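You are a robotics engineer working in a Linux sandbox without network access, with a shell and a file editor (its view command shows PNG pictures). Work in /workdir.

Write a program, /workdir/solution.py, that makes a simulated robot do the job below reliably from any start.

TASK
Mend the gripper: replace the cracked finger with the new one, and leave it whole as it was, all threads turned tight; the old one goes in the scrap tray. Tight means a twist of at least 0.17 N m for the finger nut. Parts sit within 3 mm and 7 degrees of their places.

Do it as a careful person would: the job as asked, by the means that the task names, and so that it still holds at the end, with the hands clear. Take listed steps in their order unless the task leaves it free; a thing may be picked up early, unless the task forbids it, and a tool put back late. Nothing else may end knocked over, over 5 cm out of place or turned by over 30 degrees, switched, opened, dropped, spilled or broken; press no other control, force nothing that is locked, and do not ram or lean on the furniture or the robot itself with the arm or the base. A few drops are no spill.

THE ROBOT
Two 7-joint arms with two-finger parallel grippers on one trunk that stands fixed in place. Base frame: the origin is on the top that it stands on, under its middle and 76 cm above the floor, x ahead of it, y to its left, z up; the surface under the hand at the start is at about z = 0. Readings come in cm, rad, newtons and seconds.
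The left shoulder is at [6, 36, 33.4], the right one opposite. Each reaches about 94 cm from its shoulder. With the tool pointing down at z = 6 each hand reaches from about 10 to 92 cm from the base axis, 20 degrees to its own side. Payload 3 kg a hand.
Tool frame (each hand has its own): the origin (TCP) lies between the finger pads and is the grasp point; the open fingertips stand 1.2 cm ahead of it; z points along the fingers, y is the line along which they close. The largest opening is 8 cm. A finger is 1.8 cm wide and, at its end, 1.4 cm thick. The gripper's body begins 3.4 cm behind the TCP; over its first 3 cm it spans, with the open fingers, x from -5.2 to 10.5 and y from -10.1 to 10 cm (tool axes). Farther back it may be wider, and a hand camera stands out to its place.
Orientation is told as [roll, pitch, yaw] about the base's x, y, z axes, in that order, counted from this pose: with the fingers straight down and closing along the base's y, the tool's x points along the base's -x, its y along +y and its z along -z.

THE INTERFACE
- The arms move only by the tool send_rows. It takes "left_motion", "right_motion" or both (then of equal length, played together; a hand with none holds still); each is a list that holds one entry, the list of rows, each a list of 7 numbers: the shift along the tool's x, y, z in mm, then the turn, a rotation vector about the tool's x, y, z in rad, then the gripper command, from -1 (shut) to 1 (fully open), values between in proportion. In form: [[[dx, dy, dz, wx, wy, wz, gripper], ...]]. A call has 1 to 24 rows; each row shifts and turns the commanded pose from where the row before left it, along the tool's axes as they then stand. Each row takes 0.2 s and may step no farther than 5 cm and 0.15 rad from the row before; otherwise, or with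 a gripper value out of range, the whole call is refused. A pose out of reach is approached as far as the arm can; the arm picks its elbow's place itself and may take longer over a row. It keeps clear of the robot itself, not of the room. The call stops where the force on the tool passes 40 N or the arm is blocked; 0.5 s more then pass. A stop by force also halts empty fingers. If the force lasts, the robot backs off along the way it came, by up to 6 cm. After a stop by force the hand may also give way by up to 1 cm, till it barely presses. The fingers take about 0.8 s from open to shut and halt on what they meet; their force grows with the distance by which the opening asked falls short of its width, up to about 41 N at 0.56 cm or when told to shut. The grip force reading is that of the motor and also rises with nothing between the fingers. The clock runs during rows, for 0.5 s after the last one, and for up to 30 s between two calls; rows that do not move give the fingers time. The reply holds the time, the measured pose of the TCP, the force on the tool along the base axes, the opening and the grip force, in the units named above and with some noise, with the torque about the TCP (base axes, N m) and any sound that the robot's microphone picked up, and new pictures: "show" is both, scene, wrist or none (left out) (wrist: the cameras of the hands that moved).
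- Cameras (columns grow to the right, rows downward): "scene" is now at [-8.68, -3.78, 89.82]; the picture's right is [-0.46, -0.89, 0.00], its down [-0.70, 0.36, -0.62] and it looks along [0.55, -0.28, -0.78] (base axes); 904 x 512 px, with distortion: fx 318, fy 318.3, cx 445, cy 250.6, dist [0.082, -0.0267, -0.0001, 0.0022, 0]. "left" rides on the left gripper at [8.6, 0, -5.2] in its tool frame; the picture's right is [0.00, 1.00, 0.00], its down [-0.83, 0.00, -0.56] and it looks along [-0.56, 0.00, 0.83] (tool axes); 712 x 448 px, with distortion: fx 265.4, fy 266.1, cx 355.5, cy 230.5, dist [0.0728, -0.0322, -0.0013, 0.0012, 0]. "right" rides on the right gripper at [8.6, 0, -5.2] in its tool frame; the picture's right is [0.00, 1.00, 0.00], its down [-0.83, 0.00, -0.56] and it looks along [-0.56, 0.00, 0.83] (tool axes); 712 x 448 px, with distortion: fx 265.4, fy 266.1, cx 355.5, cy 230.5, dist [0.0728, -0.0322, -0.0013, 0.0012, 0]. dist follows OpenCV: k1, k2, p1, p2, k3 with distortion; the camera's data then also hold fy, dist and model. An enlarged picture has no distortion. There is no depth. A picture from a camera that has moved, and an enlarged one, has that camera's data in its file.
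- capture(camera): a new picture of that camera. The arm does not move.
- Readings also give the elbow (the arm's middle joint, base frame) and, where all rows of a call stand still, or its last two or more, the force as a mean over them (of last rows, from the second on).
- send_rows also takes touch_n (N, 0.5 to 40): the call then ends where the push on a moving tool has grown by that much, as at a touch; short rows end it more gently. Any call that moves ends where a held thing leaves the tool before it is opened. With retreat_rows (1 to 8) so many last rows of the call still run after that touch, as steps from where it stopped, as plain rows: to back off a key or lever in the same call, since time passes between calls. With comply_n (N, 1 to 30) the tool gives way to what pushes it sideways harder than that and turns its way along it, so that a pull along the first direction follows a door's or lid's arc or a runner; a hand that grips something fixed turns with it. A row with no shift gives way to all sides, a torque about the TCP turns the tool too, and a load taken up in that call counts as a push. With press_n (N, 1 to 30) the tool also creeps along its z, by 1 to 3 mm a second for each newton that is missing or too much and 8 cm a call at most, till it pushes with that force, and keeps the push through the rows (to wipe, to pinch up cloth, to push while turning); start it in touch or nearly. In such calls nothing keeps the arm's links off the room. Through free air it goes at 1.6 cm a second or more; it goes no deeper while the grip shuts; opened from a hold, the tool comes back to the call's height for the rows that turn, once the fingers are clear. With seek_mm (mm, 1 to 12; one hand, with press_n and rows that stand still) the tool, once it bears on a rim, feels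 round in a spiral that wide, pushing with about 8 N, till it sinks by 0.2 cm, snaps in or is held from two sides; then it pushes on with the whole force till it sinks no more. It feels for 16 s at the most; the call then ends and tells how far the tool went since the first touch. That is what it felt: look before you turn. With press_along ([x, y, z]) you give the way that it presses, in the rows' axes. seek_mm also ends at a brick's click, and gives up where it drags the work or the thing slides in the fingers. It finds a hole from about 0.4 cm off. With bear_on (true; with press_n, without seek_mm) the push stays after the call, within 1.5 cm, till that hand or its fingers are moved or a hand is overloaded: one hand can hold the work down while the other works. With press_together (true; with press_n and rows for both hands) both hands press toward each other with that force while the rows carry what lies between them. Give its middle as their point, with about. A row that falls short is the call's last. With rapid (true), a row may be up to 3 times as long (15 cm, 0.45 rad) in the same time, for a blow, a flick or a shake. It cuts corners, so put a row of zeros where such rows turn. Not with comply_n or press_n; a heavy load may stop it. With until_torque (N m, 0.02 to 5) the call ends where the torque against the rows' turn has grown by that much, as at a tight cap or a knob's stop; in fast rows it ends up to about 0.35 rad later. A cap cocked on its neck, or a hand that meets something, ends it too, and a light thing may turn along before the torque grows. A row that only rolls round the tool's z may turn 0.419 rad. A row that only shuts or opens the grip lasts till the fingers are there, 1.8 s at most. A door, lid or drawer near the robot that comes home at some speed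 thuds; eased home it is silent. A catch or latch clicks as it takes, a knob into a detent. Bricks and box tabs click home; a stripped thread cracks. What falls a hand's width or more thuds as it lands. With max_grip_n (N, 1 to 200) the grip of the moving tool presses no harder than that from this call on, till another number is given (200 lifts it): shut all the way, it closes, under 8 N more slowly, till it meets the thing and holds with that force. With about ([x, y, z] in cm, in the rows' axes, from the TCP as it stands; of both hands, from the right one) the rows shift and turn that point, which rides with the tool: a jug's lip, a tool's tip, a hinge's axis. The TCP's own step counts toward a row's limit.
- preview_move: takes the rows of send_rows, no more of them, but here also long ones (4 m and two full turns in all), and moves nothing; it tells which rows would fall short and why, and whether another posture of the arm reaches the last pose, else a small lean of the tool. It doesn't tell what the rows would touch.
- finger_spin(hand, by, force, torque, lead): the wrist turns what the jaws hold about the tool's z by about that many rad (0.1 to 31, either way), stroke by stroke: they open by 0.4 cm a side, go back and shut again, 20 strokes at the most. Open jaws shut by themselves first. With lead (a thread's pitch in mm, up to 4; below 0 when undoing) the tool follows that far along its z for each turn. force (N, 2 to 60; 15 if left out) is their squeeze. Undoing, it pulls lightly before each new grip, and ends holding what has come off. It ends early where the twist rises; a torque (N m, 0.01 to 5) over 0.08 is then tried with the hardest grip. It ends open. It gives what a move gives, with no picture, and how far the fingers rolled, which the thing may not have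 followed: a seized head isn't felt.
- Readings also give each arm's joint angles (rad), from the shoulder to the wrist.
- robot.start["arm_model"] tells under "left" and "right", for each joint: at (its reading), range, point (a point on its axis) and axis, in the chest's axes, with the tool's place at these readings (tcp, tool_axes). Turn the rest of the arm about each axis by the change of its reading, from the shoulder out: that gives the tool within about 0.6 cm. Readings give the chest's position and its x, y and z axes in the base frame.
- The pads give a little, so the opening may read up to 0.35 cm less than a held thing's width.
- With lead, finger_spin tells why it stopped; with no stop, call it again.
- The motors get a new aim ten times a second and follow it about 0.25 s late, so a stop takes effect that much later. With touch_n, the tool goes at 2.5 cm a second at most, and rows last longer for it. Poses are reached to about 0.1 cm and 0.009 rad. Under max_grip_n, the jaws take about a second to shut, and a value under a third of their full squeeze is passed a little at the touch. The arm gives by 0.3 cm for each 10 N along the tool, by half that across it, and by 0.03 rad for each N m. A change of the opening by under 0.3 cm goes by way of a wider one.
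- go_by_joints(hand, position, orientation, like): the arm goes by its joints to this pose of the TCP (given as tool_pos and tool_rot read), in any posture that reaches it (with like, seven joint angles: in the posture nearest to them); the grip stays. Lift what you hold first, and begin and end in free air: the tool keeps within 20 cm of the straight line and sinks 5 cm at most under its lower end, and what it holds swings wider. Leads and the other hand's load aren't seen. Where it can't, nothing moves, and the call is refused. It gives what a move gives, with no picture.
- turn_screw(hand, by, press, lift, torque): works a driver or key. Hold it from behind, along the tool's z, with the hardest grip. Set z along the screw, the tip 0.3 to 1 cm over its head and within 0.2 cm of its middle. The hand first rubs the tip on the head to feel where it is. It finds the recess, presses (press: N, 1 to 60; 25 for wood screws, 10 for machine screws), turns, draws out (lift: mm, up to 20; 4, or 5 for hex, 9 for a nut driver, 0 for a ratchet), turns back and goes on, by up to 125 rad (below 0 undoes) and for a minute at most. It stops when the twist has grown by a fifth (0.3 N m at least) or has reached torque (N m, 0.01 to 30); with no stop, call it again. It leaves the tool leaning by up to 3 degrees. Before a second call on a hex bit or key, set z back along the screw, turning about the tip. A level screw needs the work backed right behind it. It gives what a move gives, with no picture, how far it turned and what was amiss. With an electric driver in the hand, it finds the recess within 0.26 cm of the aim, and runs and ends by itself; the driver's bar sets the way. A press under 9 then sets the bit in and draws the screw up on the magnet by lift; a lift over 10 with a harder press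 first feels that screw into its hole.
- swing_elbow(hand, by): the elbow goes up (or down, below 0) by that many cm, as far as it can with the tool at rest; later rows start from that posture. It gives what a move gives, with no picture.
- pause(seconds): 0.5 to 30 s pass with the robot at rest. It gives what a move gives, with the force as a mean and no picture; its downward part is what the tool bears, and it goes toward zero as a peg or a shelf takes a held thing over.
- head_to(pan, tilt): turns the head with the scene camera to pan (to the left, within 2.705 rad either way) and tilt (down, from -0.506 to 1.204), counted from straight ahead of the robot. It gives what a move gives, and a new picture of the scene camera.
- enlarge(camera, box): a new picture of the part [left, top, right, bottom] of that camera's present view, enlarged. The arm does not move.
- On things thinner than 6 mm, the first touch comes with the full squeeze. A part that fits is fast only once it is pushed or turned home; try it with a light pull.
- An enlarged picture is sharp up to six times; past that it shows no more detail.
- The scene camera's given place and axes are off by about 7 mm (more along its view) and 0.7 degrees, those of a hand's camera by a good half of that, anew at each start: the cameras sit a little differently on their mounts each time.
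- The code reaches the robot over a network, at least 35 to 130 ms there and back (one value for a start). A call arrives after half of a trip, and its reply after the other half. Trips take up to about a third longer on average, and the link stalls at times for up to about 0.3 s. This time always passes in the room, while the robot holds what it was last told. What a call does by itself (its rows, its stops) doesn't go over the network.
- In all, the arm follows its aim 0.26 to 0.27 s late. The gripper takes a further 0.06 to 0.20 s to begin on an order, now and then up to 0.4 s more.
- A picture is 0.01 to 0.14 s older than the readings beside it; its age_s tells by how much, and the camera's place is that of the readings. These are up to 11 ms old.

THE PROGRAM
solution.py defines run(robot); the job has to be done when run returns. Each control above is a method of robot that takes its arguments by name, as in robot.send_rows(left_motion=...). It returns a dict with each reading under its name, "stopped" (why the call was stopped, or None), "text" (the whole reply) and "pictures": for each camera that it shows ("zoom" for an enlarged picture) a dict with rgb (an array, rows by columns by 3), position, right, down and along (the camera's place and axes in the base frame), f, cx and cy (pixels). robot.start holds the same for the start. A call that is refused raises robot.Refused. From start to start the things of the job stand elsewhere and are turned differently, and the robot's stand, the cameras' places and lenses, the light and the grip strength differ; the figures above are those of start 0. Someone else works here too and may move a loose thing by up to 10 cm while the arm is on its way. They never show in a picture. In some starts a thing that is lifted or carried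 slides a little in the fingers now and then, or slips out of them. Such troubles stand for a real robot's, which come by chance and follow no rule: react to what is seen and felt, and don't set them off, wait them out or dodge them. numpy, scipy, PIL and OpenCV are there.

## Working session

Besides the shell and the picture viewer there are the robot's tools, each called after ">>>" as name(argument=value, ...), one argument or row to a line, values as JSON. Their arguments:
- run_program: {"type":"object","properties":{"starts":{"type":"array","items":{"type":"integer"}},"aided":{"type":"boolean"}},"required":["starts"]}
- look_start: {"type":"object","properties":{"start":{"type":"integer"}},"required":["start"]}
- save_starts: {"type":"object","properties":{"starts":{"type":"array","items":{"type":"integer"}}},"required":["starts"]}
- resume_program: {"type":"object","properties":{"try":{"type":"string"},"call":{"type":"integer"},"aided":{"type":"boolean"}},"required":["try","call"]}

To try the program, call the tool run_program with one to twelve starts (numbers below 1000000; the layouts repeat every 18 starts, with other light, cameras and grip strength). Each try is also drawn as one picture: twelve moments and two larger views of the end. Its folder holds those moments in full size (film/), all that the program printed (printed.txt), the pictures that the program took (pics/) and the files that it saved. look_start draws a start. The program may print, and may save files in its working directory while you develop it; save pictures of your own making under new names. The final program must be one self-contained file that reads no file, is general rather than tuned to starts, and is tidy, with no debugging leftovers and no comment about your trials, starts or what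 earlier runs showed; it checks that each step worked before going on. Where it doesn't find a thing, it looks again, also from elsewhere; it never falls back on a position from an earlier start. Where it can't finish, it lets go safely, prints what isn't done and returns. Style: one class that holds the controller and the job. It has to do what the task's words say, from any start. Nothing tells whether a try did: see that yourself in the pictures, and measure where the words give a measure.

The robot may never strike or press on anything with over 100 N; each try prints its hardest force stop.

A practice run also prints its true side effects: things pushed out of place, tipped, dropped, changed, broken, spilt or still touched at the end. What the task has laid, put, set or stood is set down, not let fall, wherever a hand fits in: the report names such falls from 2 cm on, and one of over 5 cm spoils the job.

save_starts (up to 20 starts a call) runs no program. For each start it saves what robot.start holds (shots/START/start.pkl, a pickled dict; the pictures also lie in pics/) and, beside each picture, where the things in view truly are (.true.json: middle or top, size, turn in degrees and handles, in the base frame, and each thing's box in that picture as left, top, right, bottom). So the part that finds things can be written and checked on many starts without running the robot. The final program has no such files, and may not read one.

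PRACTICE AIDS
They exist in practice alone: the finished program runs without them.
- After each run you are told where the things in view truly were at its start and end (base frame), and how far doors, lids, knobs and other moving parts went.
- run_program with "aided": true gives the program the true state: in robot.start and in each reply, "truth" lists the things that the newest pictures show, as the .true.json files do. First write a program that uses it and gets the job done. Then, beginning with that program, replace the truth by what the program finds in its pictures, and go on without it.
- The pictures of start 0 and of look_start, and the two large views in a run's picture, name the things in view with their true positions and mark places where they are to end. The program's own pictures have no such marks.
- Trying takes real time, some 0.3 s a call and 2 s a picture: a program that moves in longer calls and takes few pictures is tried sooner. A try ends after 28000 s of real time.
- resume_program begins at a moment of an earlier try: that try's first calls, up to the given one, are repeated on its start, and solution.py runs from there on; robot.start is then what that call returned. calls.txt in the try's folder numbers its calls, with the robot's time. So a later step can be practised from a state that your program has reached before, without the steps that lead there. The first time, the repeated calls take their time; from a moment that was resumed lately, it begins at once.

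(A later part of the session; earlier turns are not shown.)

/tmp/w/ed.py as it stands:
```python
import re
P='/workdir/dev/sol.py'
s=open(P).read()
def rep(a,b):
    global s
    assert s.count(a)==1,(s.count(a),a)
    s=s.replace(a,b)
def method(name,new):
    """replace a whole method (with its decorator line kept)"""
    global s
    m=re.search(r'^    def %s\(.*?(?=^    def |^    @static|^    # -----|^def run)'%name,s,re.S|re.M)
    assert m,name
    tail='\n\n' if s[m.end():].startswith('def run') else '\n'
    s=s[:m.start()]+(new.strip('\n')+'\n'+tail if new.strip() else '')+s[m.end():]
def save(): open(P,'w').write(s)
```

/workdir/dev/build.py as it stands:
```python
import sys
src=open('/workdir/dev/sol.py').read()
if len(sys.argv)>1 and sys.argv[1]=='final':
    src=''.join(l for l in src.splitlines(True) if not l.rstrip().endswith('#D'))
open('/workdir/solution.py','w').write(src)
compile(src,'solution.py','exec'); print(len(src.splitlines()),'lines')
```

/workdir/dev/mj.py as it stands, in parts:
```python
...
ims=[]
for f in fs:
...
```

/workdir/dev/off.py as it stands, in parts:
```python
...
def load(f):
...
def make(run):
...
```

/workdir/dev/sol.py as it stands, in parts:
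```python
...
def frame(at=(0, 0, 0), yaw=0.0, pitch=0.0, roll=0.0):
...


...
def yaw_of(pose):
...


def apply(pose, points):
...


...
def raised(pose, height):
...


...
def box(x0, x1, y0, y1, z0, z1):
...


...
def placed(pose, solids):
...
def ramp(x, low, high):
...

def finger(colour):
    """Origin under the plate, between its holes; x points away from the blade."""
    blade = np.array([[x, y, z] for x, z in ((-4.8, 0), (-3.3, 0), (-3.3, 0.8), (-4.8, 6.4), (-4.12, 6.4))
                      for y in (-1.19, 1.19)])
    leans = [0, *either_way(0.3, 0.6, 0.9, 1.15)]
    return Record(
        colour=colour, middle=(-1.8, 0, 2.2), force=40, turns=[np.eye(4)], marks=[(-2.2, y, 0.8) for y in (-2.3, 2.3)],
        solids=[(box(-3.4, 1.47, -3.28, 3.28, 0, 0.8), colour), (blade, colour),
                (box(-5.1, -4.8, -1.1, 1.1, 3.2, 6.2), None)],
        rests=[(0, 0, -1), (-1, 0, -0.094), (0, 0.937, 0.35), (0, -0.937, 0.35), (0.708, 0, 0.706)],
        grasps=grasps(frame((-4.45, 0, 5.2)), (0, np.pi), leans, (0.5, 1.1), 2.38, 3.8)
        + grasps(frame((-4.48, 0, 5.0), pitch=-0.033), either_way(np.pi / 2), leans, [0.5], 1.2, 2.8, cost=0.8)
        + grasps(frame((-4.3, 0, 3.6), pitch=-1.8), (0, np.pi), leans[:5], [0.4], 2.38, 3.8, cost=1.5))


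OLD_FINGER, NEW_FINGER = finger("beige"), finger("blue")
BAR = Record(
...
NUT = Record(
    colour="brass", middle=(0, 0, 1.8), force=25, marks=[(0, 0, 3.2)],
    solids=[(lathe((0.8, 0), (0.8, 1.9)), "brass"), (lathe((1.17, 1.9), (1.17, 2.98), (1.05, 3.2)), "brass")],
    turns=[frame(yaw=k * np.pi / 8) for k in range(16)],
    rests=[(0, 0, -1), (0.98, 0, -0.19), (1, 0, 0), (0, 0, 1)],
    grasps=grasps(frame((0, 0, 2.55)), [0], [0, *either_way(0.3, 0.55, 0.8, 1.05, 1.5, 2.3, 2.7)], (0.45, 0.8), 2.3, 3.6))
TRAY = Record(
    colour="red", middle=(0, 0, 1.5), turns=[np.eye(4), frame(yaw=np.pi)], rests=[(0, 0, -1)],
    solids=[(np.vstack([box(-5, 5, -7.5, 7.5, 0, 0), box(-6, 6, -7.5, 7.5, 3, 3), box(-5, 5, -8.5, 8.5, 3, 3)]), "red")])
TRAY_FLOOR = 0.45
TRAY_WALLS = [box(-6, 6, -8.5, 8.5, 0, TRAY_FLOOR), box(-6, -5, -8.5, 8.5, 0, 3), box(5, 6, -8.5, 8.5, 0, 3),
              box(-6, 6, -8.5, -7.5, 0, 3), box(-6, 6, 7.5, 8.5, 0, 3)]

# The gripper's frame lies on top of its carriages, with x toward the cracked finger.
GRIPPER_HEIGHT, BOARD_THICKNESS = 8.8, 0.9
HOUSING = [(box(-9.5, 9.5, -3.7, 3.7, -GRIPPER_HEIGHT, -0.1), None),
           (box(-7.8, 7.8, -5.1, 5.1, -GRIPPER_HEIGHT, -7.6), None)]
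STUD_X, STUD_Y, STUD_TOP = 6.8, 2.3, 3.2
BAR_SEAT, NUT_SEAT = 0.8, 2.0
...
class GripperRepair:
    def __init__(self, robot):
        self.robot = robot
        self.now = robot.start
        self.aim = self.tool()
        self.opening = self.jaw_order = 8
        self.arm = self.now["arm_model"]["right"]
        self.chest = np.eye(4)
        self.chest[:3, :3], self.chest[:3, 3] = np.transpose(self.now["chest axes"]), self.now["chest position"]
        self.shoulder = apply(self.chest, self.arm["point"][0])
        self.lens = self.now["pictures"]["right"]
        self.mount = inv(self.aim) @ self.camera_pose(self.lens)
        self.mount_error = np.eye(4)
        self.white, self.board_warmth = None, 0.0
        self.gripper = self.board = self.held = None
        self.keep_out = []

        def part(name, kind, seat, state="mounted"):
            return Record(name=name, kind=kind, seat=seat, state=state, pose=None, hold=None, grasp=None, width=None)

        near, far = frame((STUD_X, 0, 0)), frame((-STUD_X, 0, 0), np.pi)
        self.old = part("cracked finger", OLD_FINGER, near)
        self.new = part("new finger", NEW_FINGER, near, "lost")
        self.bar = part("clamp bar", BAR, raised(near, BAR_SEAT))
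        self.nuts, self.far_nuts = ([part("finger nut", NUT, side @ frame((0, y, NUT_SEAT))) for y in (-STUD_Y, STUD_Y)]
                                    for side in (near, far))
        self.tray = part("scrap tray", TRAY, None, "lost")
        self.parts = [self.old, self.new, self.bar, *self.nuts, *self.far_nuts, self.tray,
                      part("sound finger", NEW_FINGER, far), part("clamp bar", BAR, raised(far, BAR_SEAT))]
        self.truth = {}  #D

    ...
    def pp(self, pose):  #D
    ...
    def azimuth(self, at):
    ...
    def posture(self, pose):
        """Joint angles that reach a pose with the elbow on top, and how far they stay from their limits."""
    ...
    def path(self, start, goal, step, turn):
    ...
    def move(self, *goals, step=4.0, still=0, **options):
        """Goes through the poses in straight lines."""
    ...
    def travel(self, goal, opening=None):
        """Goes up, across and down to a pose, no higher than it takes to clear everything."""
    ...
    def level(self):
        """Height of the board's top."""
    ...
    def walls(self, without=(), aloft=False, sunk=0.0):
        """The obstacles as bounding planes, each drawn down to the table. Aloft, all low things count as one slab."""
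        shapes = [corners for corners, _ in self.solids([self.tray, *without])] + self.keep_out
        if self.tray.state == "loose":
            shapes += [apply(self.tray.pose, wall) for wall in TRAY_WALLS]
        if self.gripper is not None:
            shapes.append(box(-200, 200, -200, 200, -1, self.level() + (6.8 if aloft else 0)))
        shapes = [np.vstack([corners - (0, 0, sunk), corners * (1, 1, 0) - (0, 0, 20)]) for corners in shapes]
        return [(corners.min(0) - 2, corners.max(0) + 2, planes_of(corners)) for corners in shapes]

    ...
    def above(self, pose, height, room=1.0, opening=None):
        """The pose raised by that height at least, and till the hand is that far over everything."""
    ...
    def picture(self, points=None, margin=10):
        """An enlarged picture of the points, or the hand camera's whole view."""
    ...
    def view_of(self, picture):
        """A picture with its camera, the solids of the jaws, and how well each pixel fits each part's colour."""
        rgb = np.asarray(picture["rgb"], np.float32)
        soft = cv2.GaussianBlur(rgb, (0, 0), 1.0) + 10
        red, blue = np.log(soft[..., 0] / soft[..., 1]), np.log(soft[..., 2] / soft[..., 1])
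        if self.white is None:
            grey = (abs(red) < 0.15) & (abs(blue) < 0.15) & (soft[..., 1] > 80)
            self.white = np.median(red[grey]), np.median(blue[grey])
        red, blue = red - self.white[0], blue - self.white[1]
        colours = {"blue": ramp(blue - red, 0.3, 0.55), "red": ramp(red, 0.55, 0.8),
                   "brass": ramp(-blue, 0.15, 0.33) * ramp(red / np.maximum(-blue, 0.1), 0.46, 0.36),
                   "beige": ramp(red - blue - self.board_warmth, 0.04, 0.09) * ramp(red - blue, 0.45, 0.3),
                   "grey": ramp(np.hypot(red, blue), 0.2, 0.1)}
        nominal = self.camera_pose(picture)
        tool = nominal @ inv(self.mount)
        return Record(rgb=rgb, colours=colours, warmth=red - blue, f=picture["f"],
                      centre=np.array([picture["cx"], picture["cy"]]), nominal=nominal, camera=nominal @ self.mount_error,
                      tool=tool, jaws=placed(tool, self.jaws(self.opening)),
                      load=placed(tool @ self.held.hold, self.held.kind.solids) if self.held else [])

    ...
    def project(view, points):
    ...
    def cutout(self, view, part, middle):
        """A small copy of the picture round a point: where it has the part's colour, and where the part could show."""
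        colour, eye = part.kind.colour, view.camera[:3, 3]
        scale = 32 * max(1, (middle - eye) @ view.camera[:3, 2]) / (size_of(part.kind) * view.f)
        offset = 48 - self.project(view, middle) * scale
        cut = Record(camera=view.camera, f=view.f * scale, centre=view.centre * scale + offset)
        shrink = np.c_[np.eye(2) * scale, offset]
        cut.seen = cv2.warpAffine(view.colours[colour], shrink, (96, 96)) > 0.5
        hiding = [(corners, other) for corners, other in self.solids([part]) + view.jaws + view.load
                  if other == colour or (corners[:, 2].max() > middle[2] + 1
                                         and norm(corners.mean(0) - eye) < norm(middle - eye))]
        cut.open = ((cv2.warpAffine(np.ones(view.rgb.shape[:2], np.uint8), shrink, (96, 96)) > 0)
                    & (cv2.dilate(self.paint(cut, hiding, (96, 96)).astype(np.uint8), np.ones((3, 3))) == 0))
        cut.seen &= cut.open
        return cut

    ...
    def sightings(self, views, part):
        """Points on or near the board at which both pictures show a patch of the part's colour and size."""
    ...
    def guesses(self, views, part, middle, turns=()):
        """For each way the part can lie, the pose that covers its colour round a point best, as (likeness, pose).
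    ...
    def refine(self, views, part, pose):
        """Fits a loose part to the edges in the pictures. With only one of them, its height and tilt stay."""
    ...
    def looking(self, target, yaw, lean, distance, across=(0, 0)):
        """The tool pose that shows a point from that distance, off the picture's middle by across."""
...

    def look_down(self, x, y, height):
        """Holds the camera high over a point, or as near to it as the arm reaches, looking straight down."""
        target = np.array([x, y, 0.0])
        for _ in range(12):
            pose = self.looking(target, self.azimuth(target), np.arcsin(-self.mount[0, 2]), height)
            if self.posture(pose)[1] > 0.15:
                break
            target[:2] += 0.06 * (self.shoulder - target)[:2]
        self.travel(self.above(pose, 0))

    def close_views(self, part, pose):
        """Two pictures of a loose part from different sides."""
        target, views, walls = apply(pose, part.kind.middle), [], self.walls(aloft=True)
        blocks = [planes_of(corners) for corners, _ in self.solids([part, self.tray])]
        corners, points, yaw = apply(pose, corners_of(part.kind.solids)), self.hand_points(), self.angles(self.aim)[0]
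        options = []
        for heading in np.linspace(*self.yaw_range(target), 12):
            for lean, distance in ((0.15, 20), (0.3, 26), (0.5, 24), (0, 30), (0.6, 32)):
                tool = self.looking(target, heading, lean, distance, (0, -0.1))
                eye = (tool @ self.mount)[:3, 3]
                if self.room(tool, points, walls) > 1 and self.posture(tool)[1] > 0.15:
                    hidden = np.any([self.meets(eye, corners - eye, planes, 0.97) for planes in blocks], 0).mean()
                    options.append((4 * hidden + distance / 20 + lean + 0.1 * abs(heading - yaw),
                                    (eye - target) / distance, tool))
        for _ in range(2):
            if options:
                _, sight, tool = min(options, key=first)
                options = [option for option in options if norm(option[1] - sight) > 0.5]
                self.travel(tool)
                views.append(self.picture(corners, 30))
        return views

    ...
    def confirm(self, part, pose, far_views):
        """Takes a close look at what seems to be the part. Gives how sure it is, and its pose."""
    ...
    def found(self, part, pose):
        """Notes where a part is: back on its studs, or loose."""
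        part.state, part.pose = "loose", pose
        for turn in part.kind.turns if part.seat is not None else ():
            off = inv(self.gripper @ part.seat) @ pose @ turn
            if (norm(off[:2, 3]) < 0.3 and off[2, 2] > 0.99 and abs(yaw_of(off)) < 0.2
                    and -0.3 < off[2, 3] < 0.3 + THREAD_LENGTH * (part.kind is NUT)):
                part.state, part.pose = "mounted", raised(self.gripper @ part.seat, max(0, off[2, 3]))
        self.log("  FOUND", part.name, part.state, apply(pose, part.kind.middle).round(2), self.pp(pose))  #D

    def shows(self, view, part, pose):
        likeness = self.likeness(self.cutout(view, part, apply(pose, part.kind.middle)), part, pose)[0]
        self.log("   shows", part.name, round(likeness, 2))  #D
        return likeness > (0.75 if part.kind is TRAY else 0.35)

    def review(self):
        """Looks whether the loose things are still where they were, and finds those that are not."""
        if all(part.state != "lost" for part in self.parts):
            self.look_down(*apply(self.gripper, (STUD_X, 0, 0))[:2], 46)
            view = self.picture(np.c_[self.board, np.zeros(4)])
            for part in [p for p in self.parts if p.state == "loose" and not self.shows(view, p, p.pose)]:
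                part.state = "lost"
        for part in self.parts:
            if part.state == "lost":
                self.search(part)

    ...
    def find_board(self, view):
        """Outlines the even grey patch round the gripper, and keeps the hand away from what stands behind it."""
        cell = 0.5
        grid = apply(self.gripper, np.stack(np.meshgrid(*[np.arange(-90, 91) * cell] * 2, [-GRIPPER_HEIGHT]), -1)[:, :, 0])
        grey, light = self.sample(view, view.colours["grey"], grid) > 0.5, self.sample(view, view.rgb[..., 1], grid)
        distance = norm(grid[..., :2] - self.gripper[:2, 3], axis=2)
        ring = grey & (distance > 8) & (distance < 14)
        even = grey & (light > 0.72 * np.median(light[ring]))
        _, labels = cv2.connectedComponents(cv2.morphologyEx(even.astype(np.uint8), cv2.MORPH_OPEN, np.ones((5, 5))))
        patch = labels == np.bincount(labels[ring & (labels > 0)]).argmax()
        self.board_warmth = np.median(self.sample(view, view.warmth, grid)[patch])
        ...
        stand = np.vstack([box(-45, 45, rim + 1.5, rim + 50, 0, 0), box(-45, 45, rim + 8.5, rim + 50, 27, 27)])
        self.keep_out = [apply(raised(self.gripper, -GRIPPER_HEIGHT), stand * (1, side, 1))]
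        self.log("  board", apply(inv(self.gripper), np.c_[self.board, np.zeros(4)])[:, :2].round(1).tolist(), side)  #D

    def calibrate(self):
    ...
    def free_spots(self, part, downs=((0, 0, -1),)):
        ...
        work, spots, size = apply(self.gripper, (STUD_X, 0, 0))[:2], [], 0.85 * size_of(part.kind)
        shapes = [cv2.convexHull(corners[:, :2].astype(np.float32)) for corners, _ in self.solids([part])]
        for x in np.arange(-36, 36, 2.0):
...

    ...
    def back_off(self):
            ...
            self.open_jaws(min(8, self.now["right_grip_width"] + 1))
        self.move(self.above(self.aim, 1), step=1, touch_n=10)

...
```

View /workdir/pics/m.png

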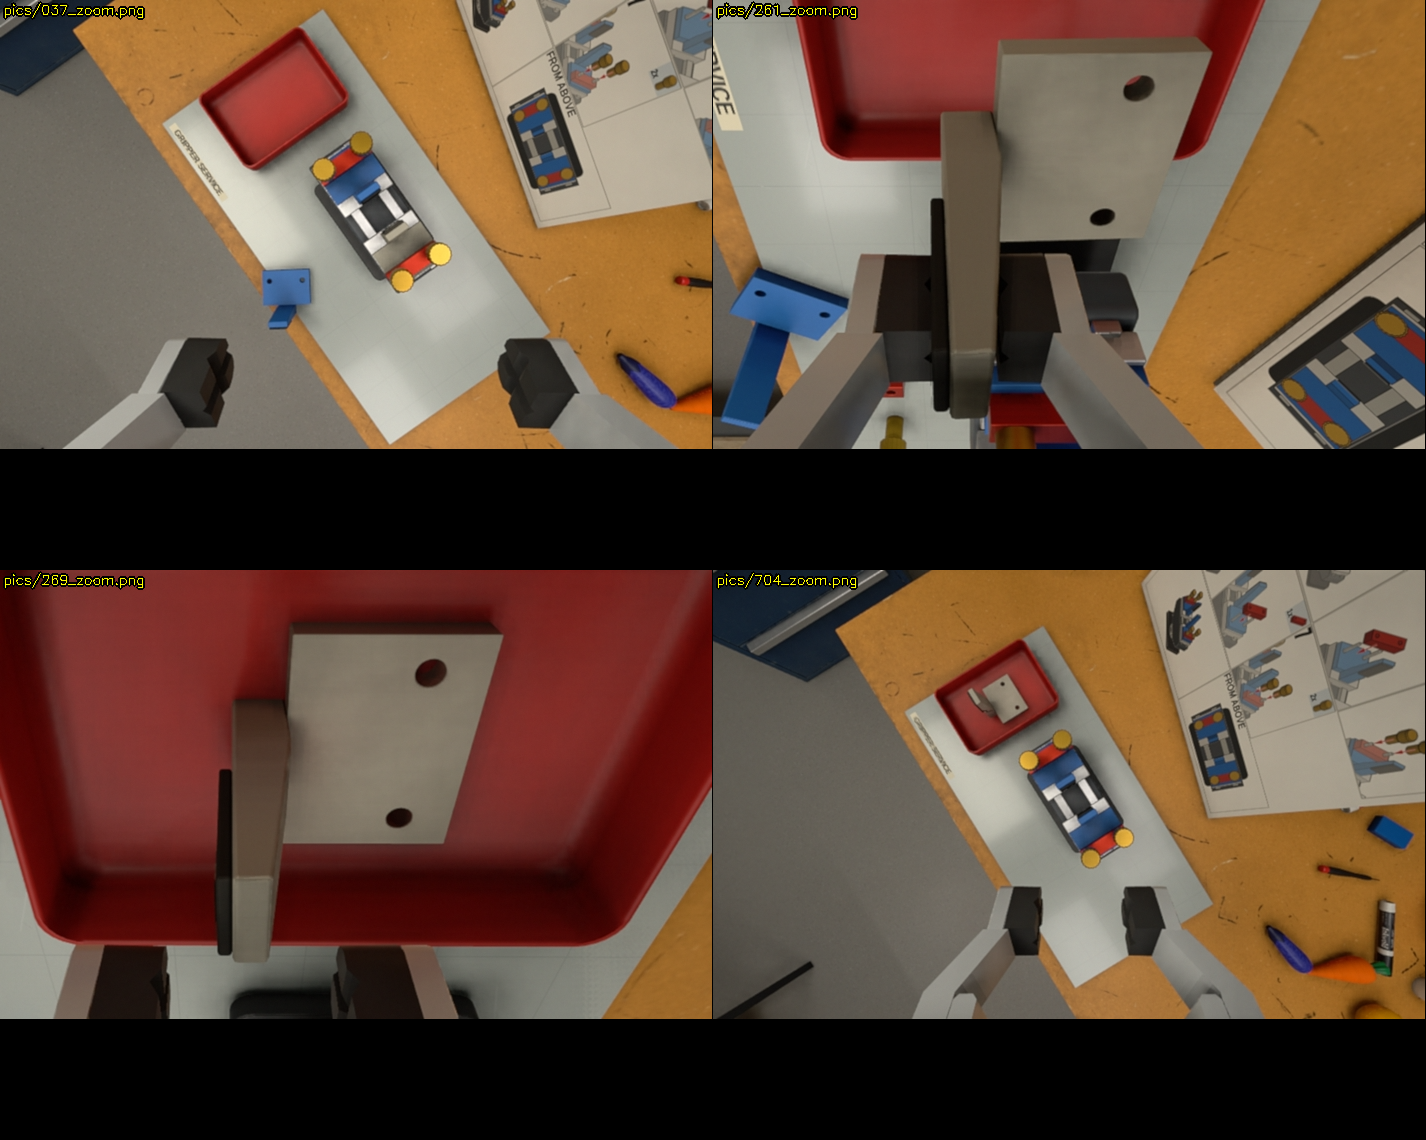

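```bash
cd /workdir && cat > /tmp/w/e2.py <<'E'
exec(open('/tmp/w/ed.py').read())
a=s.index('TRAY = Record('); b=s.index("# The gripper's frame lies")
s=s[:a]+'''TRAY_FLOOR = 0.45
TRAY = Record(
    colour="red", middle=(0, 0, 1.5), turns=[np.eye(4), frame(yaw=np.pi)], rests=[(0, 0, -1)],
    solids=[(box(-5.3, 5.3, -7.8, 7.8, 0, TRAY_FLOOR), "red")] + [
        (apply(frame(yaw=k * np.pi / 2), [(out - inner, side * (along - 0.6), z) for inner in (0, 0.4) for side in (1, -1)
                                          for out, along, z in ((x - 0.7, y - 0.7, 0), (x, y, 3))]), "red")
        for k, (x, y) in enumerate(((6, 8.5), (8.5, 6)) * 2)])

'''+s[b:]
rep('''        shapes = [corners for corners, _ in self.solids([self.tray, *without])] + self.keep_out
        if self.tray.state == "loose":
            shapes += [apply(self.tray.pose, wall) for wall in TRAY_WALLS]
''','''        shapes = [corners for corners, _ in self.solids(without)] + self.keep_out
''')
rep('''self.solids([part, self.tray])]''','''self.solids([part])]''')
rep('''ramp(red - blue - self.board_warmth, 0.04, 0.09) * ramp(red - blue, 0.45, 0.3),''',
    '''ramp(red - blue - self.board_warmth, 0.04, 0.09) * ramp(np.maximum(red, -1.4 * blue), 0.55, 0.4),''')
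method('look_down','''
    def look_down(self, x, y, height):
        """Holds the camera high over a point, or as near to it as the arm reaches, looking straight down."""
        target = np.array([x, y, 0.0])
        for inward, yaw in product(np.arange(12) * 0.05, self.rearward + [self.azimuth(target)]):
            pose = self.looking(target + inward * (self.shoulder - target) * (1, 1, 0), yaw,
                                np.arcsin(-self.mount[0, 2]), height)
            if self.posture(pose)[1] > 0.15:
                break
        self.travel(self.above(pose, 0))
''')
rep('''        self.keep_out = []
''','''        self.keep_out = []
        self.rearward = []  # the yaw at which the jaws hide nothing of the board from the camera, once it is known
''')
rep('''stand * (1, side, 1))]
''','''stand * (1, side, 1))]
        self.rearward = [yaw_of(self.gripper) + side * np.pi / 2]
''')
rep('''            self.look_down(*apply(self.gripper, (STUD_X, 0, 0))[:2], 46)
            view = self.picture(np.c_[self.board, np.zeros(4)])
''','''            self.look_down(*self.board.mean(0), 46)
            view = self.picture(np.c_[self.board, np.zeros(4)], 25)
''')
rep('''                part.state, part.pose = "mounted", raised(self.gripper @ part.seat, max(0, off[2, 3]))''',
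'''                part.state, part.pose = "mounted", raised(self.gripper @ part.seat, max(0, off[2, 3]) * (part.kind is NUT))''')
rep('''        self.move(self.above(self.aim, 1), step=1, touch_n=10)''','''        self.move(self.above(self.aim, 0, room=6), step=1, touch_n=10)''')
save()
E
python3 /tmp/w/e2.py && python3 dev/build.py && cat > /tmp/w/t.py <<'E'
import sys,time; sys.path.insert(0,'/workdir/dev')
from off import *
GripperRepair.log=lambda self,*a: print('    ',*a)
for run in ['017_start0','017_start4']:
    g,fs=make(run); print(run); g.board_warmth=-0.07
    V=lambda i: g.view_of(load(fs[i]))
    pair=[V(8),V(9)]; print([v.camera[:3,3].round(1) for v in pair])
    for part in (g.tray,g.new):
        t=time.time(); pts=g.sightings(pair,part); print(part.name,np.round(pts,1),time.time()-t)
        for p in pts:
            t=time.time(); gs=g.guesses(pair,part,p); print([(round(l,2),g.pp(q)) for l,q in gs[:2]],time.time()-t)
        views=pair if part is g.tray else [V(10),V(11)]
        g.close_views=lambda *a: views
        t=time.time(); print(g.confirm(part,gs[0][1],pair)[0],time.time()-t)
        if part is g.tray: part.state='loose'; part.pose=g.confirm(part,gs[0][1],pair)[1]
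    if run.endswith('0'):
        for n in g.nuts+[g.bar]: n.state='lost'
        g.old.state='lost'
        g.opening=2.8; v=V(31); g.refine([v],g.old,frame((38.3,-40.2,1.3),np.radians(135)))
        g.shows(V(76),g.old,frame((38.3,-40.2,1.3),np.radians(135)))
        g.old.state='loose'; g.old.pose=frame((38.3,-40.2,1.3),np.radians(135)); g.shows(V(76),g.tray,g.tray.pose)
        g.old.state='lost'; g.opening=8
        vs=[V(i) for i in (27,28,29)]
        g.close_views=lambda *a: vs[:2]
        t=time.time(); sp,pose=g.confirm(g.old,g.gripper@g.old.seat,[]); g.found(g.old,pose); print(sp,time.time()-t)
E
python3 /tmp/w/t.py 2>&1 | cut -c1-220; ls /tmp/w/*.jpg
```

```text
1392 lines
017_start0
[array([ 54.4, -28.2,  47.5]), array([ 61.2, -23.5,  41.4])]
scrap tray [[ 38.8 -42.7   0.6]] 0.005545854568481445
[(np.float64(0.94), array([ 39.79, -41.36,   1.27,  45.  ,   0.  ,   0.  ]))] 0.0188906192779541
        guesses [np.float64(0.96)]
        refine scrap tray [ 39.51 -41.66   0.45  45.07   1.78  -0.27] mid [ 39.54 -41.62   1.95] tilt 2 moved [ 0.07  0.06 -0.14 -0.03  0.1   0.  ] support 0.94
        shows scrap tray 0.95
        shows scrap tray 0.97
0.944954128440367 0.2117762565612793
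        guesses [np.float64(0.96)]
        refine scrap tray [ 39.51 -41.66   0.45  45.07   1.78  -0.27] mid [ 39.54 -41.62   1.95] tilt 2 moved [ 0.07  0.06 -0.14 -0.03  0.1   0.  ] support 0.94
        shows scrap tray 0.95
        shows scrap tray 0.97
new finger [[ 37.2  -7.3   4.5]
 [ 42.2  -4.4   4.5]
 [ 65.3 -36.    2.3]
 [ 69.3  16.3   1.5]] 0.0036630630493164062
[(np.float64(0.34), array([  36.4 ,   -6.65,    2.53, -105.  ,    0.  , -110.48])), (np.float64(0.3), array([ 43.84,  -6.19,   6.42, -30.  ,   0.  , 110.48]))] 0.06637954711914062
[(np.float64(0.33), array([  36.56,   -6.9 ,    3.02, -105.  ,    0.  , -110.48])), (np.float64(0.31), array([  39.24,   -8.77,    8.64, -120.  ,  -84.63,    0.  ]))] 0.06632590293884277
[(np.float64(0.85), array([  63.83,  -36.34,    1.33, -165.  ,    0.  ,    0.  ])), (np.float64(0.73), array([ 62.92, -35.78,   2.29, 180.  ,  45.08, 180.  ]))] 0.0656745433807373
[(np.float64(0.54), array([ 71.26,  19.41,   1.28,  60.  ,  45.08, 180.  ])), (np.float64(0.44), array([  67.56,   13.14,    2.92,  -90.  ,    0.  , -110.48]))] 0.0666966438293457
        guesses []
        shows new finger 0.0
0 0.003117084503173828
        refine cracked finger [ 38.52 -39.98   1.26 135.28   0.27  -0.01] mid [ 39.79 -41.24   3.47] tilt 0 moved [ 0.22  0.24 -0.03 -0.   -0.    0.  ] support 0.6
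        shows cracked finger 0.74
        shows scrap tray 0.76
        guesses [np.float64(0.49), np.float64(0.45), np.float64(0.42), np.float64(0.42), np.float64(0.39)]
        shows cracked finger 0.51
        shows cracked finger 0.61
       FOUND cracked finger mounted [ 56.16 -22.23  11.85] [ 57.43 -20.95   9.65  45.1    0.     0.  ]
0 0.12569379806518555
017_start4
[array([ 54.4, -28. ,  48.5]), array([ 61.2, -22.8,  42.5])]
scrap tray [[ 38.9 -42.9   0.5]] 0.0038728713989257812
[(np.float64(0.95), array([ 39.7 , -41.58,   1.01,  45.  ,   0.  ,   0.  ]))] 0.0184173583984375
        guesses [np.float64(0.95)]
        refine scrap tray [ 39.47 -41.81   0.24  44.78   3.93   0.68] mid [ 39.55 -41.75   1.74] tilt 4 moved [-0.03 -0.05 -0.58 -0.04  0.06 -0.  ] support 0.97
        shows scrap tray 0.96
        shows scrap tray 0.96
0.9694656488549618 0.21790289878845215
        guesses [np.float64(0.95)]
        refine scrap tray [ 39.47 -41.81   0.24  44.78   3.93   0.68] mid [ 39.55 -41.75   1.74] tilt 4 moved [-0.03 -0.05 -0.58 -0.04  0.06 -0.  ] support 0.97
        shows scrap tray 0.96
        shows scrap tray 0.96
new finger [[ 35.3  -8.1   4.4]
 [ 40.3  -5.3   4.5]
 [ 66.2 -16.    1.7]
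 [ 69.4  16.1   1.7]] 0.003526449203491211
[(np.float64(0.34), array([  34.51,   -7.57,    2.47, -105.  ,    0.  , -110.48])), (np.float64(0.3), array([ 37.33,  -6.22,   4.64, 135.  ,   0.  ,   0.  ]))] 0.06658172607421875
[(np.float64(0.33), array([  34.55,   -7.73,    2.76, -105.  ,    0.  , -110.48])), (np.float64(0.3), array([ 37.39,  -6.25,   4.77, 135.  ,   0.  ,   0.  ]))] 0.06647491455078125
[(np.float64(0.88), array([ 66.24, -14.84,   1.26,  90.  ,   0.  ,   0.  ])), (np.float64(0.71), array([ 64.03, -16.64,   2.29, 165.  ,   0.  , 110.48]))] 0.06628918647766113
[(np.float64(0.55), array([ 71.4 ,  19.52,   1.2 ,  60.  ,  45.08, 180.  ])), (np.float64(0.43), array([  67.55,   12.76,    3.28,  -90.  ,    0.  , -110.48]))] 0.06701970100402832
        guesses []
        shows new finger 0.0
0 0.0031228065490722656
/tmp/w/d00000.0_refine0.60.jpg
/tmp/w/d00000.0_refine0.94.jpg
/tmp/w/d00000.0_refine0.97.jpg
```

```bash
cd /workdir && cat > /tmp/w/t.py <<'E'
import sys,time; sys.path.insert(0,'/workdir/dev')
from off import *
g,fs=make('017_start0'); g.board_warmth=-0.07
V=lambda i: g.view_of(load(fs[i]))
rows=[]
for i,op in ((27,8),(28,8),(31,2.8),(30,1.2),(8,8),(4,8)):
    g.opening=op; v=V(i)
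    im=v.rgb.astype(np.uint8)[:,:,::-1].copy(); m=(v.colours['beige']*255).astype(np.uint8)
    im2=np.dstack([m]*3)
    for c,_ in placed(g.old.pose,g.old.kind.solids)+v.jaws:
        cv2.polylines(im2,[cv2.convexHull(g.project(v,c).astype(np.int32))],True,(0,0,255),1)
    rows.append(cv2.resize(np.hstack([im,im2]),None,fx=.62,fy=.62,interpolation=cv2.INTER_AREA))
cv2.imwrite('/workdir/pics/m.png',np.vstack([np.hstack(rows[i:i+2]) for i in (0,2,4)]))
E
python3 /tmp/w/t.py
```

```text
(no output)
```

View /workdir/pics/m.png

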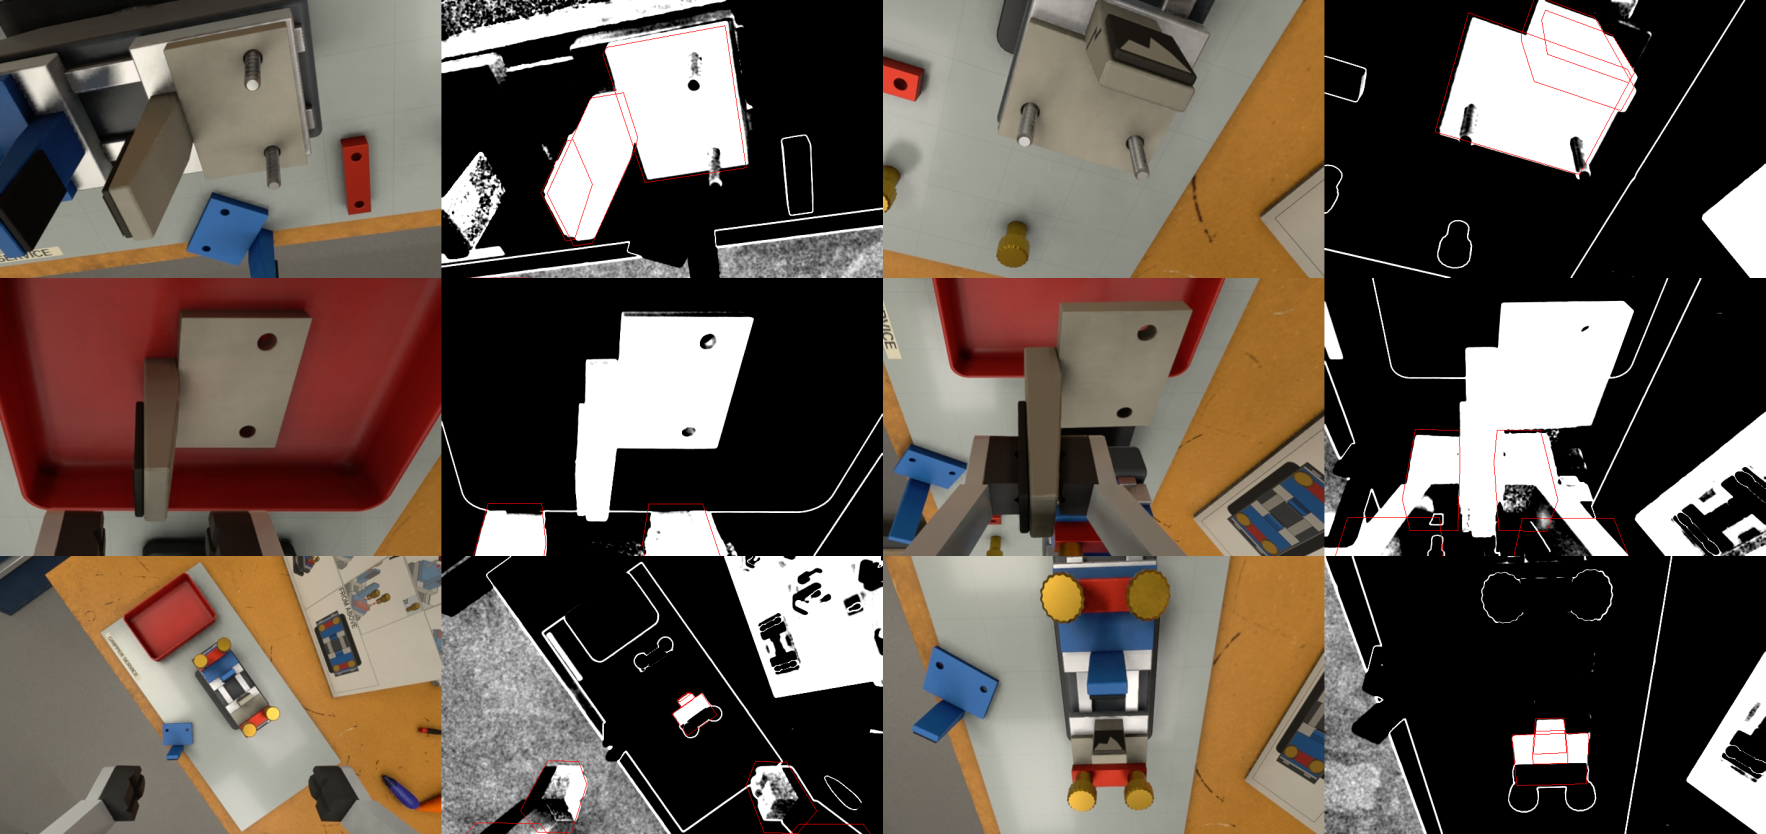

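```bash
cd /workdir && cat > /tmp/w/e3.py <<'E'
exec(open('/tmp/w/ed.py').read())
rep('def finger(colour):','def finger(colour, pad_colour):')
rep('(box(-5.1, -4.8, -1.1, 1.1, 3.2, 6.2), None)]','(box(-5.1, -4.8, -1.1, 1.1, 3.2, 6.2), pad_colour)]')
rep('finger("beige"), finger("blue")','finger("beige", "beige"), finger("blue", None)')
rep('self.board_warmth, 0.04, 0.09)','self.board_warmth, 0.06, 0.11)')
rep('''        cut.seen = cv2.warpAffine(view.colours[colour], shrink, (96, 96)) > 0.5
''','')
rep('''        cut.seen &= cut.open
''','''        seen = (cv2.warpAffine(view.colours[colour], shrink, (96, 96)) > 0.5) & cut.open
        _, labels = cv2.connectedComponents(cv2.morphologyEx(seen.astype(np.uint8), cv2.MORPH_OPEN, np.ones((3, 3))))
        cut.seen = np.isin(labels, labels[30:66, 30:66]) & (labels > 0)
''')
rep('''        part.state, part.pose = "loose", pose
        for turn in part.kind.turns if part.seat is not None else ():
''','''        part.state, part.pose = "loose", pose
        if part is self.tray:
            part.pose = frame((*apply(pose, TRAY.middle)[:2], self.level()), yaw_of(pose))
            return
        for turn in part.kind.turns:
''')
rep('(0.75 if part.kind is TRAY else 0.35)','(0.65 if part.kind is TRAY else 0.4)')
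save()
E
python3 /tmp/w/e3.py && python3 dev/build.py && rm -f /tmp/w/*.jpg && cat > /tmp/w/t.py <<'E'
import sys,time; sys.path.insert(0,'/workdir/dev')
from off import *
GripperRepair.log=lambda self,*a: print('    ',*a)
for run in ['017_start0','017_start4','017_start1']:
    g,fs=make(run); print(run); g.board_warmth=-0.07
    V=lambda i: g.view_of(load(fs[i]))
    pair=[V(8),V(9)]
    for part in (g.tray,g.new):
        gs=max((g.guesses(pair,part,p) for p in g.sightings(pair,part)),key=lambda x:x[0][0] if x else 0)
        views=pair if part is g.tray else [V(10),V(11)]
        g.close_views=lambda *a: views
        sp,pose=g.confirm(part,gs[0][1],pair); g.found(part,pose)
    for n in g.nuts+[g.bar]: n.state='lost'
    g.old.state='lost'
    if run.endswith('0'):
        g.now['t']=1
        g.opening=2.8; v=V(31); sp,pose=g.refine([v],g.old,frame((38.3,-40.2,1.3),np.radians(135)))
        g.shows(V(76),g.old,pose)
        g.old.state='loose'; g.old.pose=pose; g.shows(V(76),g.tray,g.tray.pose)
        g.old.state='lost'; g.opening=8; g.now['t']=2
        vs=[V(i) for i in (27,28,29)]
        g.close_views=lambda *a: vs[:2]
        sp,pose=g.confirm(g.old,g.gripper@g.old.seat,[]); g.found(g.old,pose); print(sp)
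    if run.endswith('1'):
        g.now['t']=3; g.opening=2.8
        vs=[V(i) for i in range(len(fs)-6,len(fs))]
        for a,b in ((0,1),(0,2),(1,3),(0,4)):
            pair=[vs[a],vs[b]]; print([v.camera[:3,3].round() for v in pair],[(p.round(1),[round(x[0],2) for x in g.guesses(pair,g.old,p)]) for p in g.sightings(pair,g.old)])
E
python3 /tmp/w/t.py 2>&1 | sed 's/np.float64//g' | cut -c1-260; python3 dev/mj.py 2 712 '/tmp/w/d00001*.jpg' '/tmp/w/d00002*.jpg'
```

```text
1396 lines
017_start0
        guesses [(0.95)]
        refine scrap tray [ 39.51 -41.66   0.45  45.07   1.78  -0.28] mid [ 39.54 -41.62   1.95] tilt 2 moved [ 0.06  0.06 -0.15 -0.03  0.1   0.  ] support 0.94
        shows scrap tray 0.95
        shows scrap tray 0.97
        guesses [(0.81), (0.7), (0.67), (0.65), (0.6)]
        refine new finger [  63.64  -36.37    0.8  -168.01   -0.17    0.26] mid [ 65.4  -35.99   3.  ] tilt 0 moved [-0.3   0.01 -0.84 -0.01  0.   -0.05] support 0.97
        refine new finger [  63.62  -36.38    1.58 -168.01    2.1   179.93] mid [ 65.45 -35.99  -0.55] tilt 178 moved [-0.48  0.05 -3.02 -0.2   0.72 -0.13] support 0.78
        refine new finger [  63.9   -36.73    2.34 -174.77   -1.4   153.34] mid [ 65.55 -35.58   0.33] tilt 153 moved [-0.3  -0.27 -0.66 -0.2  -0.08  0.26] support 0.26
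        shows new finger 0.82
        shows new finger 0.91
       FOUND new finger loose [ 65.4  -35.99   3.  ] [  63.64  -36.37    0.8  -168.01   -0.17    0.26]
        refine cracked finger [ 38.52 -39.98   1.27 135.34   0.16   0.01] mid [ 39.8  -41.24   3.48] tilt 0 moved [ 0.22  0.23 -0.02 -0.   -0.    0.01] support 0.64
        shows cracked finger 0.83
        shows scrap tray 0.73
        guesses [(0.9), (0.78), (0.67), (0.65), (0.58)]
        refine cracked finger [ 57.39 -20.79   9.58  45.38  -0.01  -0.22] mid [ 56.12 -22.07  11.78] tilt 0 moved [ 0.04  0.1   0.18 -0.   -0.    0.01] support 0.71
        refine cracked finger [ 57.39 -20.79   9.58  45.36  -0.03  -0.2 ] mid [ 56.12 -22.07  11.78] tilt 0 moved [ 0.14  0.75  0.69 -0.47  0.17 -0.14] support 0.71
        refine cracked finger [  57.46  -20.73   10.82   45.82   19.07 -179.56] mid [ 55.76 -22.46   9.33] tilt 161 moved [ 0.37  0.3  -0.98 -0.05 -0.21 -0.11] support 0.32
        shows cracked finger 0.92
        shows cracked finger 0.88
       FOUND cracked finger mounted [ 56.12 -22.07  11.78] [ 57.39 -20.79   9.58  45.38  -0.01  -0.22]
0.7110091743119266
017_start4
        guesses [(0.94)]
        refine scrap tray [ 39.47 -41.81   0.24  44.78   3.95   0.67] mid [ 39.55 -41.75   1.73] tilt 4 moved [-0.01 -0.09 -0.45 -0.04  0.06  0.08] support 0.97
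        shows scrap tray 0.96
        shows scrap tray 0.96
        guesses [(0.88), (0.68), (0.67), (0.65), (0.63)]
        refine new finger [ 66.26 -14.61   0.79  88.52   0.01  -0.26] mid [ 66.21 -16.4    2.99] tilt 0 moved [-0.01  0.2  -0.47 -0.   -0.   -0.03] support 0.98
        refine new finger [  64.75  -14.5     0.73  143.29   49.55 -162.9 ] mid [ 66.59 -16.68   0.74] tilt 128 moved [ 0.03  0.12 -0.91 -0.2   0.09  0.09] support 0.13
        refine new finger [  66.99  -17.17    2.9   -32.53   -5.61 -149.33] mid [ 66.24 -15.36   0.84] tilt 149 moved [ 0.06  0.14 -0.6  -0.05 -0.01 -0.1 ] support 0.11
        shows new finger 0.89
        shows new finger 0.9
       FOUND new finger loose [ 66.21 -16.4    2.99] [ 66.26 -14.61   0.79  88.52   0.01  -0.26]
017_start1
        guesses [(0.95)]
        refine scrap tray [ 39.75 -41.63   0.57  45.02   1.25  -0.17] mid [ 39.77 -41.6    2.07] tilt 1 moved [ 0.   -0.11 -0.4  -0.02  0.01  0.  ] support 0.95
        shows scrap tray 0.96
        shows scrap tray 0.95
        guesses [(0.82), (0.68), (0.68), (0.66), (0.66)]
        refine new finger [ 77.36 -13.02   0.85  -8.78  -0.04   0.44] mid [ 75.58 -12.76   3.05] tilt 0 moved [ 0.3   0.06 -0.85  0.01 -0.   -0.04] support 0.98
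        refine new finger [  77.36  -13.03    1.67   -8.83    0.89 -179.75] mid [ 75.55 -12.74  -0.5 ] tilt 179 moved [ 0.58  0.15 -2.88 -0.12 -0.76  0.02] support 0.82
        refine new finger [ 75.49 -12.91   1.79 174.68 -15.72 160.96] mid [ 76.72 -12.3   -0.7 ] tilt 155 moved [ 1.02 -0.12 -2.71 -0.36  0.03 -0.07] support 0.33
        shows new finger 0.91
        shows new finger 0.85
       FOUND new finger loose [ 75.58 -12.76   3.05] [ 77.36 -13.02   0.85  -8.78  -0.04   0.44]
[array([ 62., -23.,  42.]), array([ 62., -18.,  42.])] [(array([ 56.3, -22.2,  10.7]), [(0.94), (0.82), (0.61), (0.6), (0.55)])]
[array([ 62., -23.,  42.]), array([ 45., -40.,  42.])] [(array([ 56.4, -22.2,  10.9]), [(0.91), (0.67), (0.62), (0.59), (0.55)])]
[array([ 62., -18.,  42.]), array([ 64., -37.,  42.])] [(array([ 56.3, -22.1,  10.9]), [(0.87), (0.68), (0.63), (0.6), (0.58)])]
[array([ 62., -23.,  42.]), array([ 53., -12.,  42.])] [(array([ 50.6, -49.8,   1.9]), [(0.22), (0.22), (0.22), (0.21), (0.2)]), (array([ 55.9, -22.3,   9.2]), [(0.79), (0.68), (0.49), (0.47), (0.47)])]
3
```

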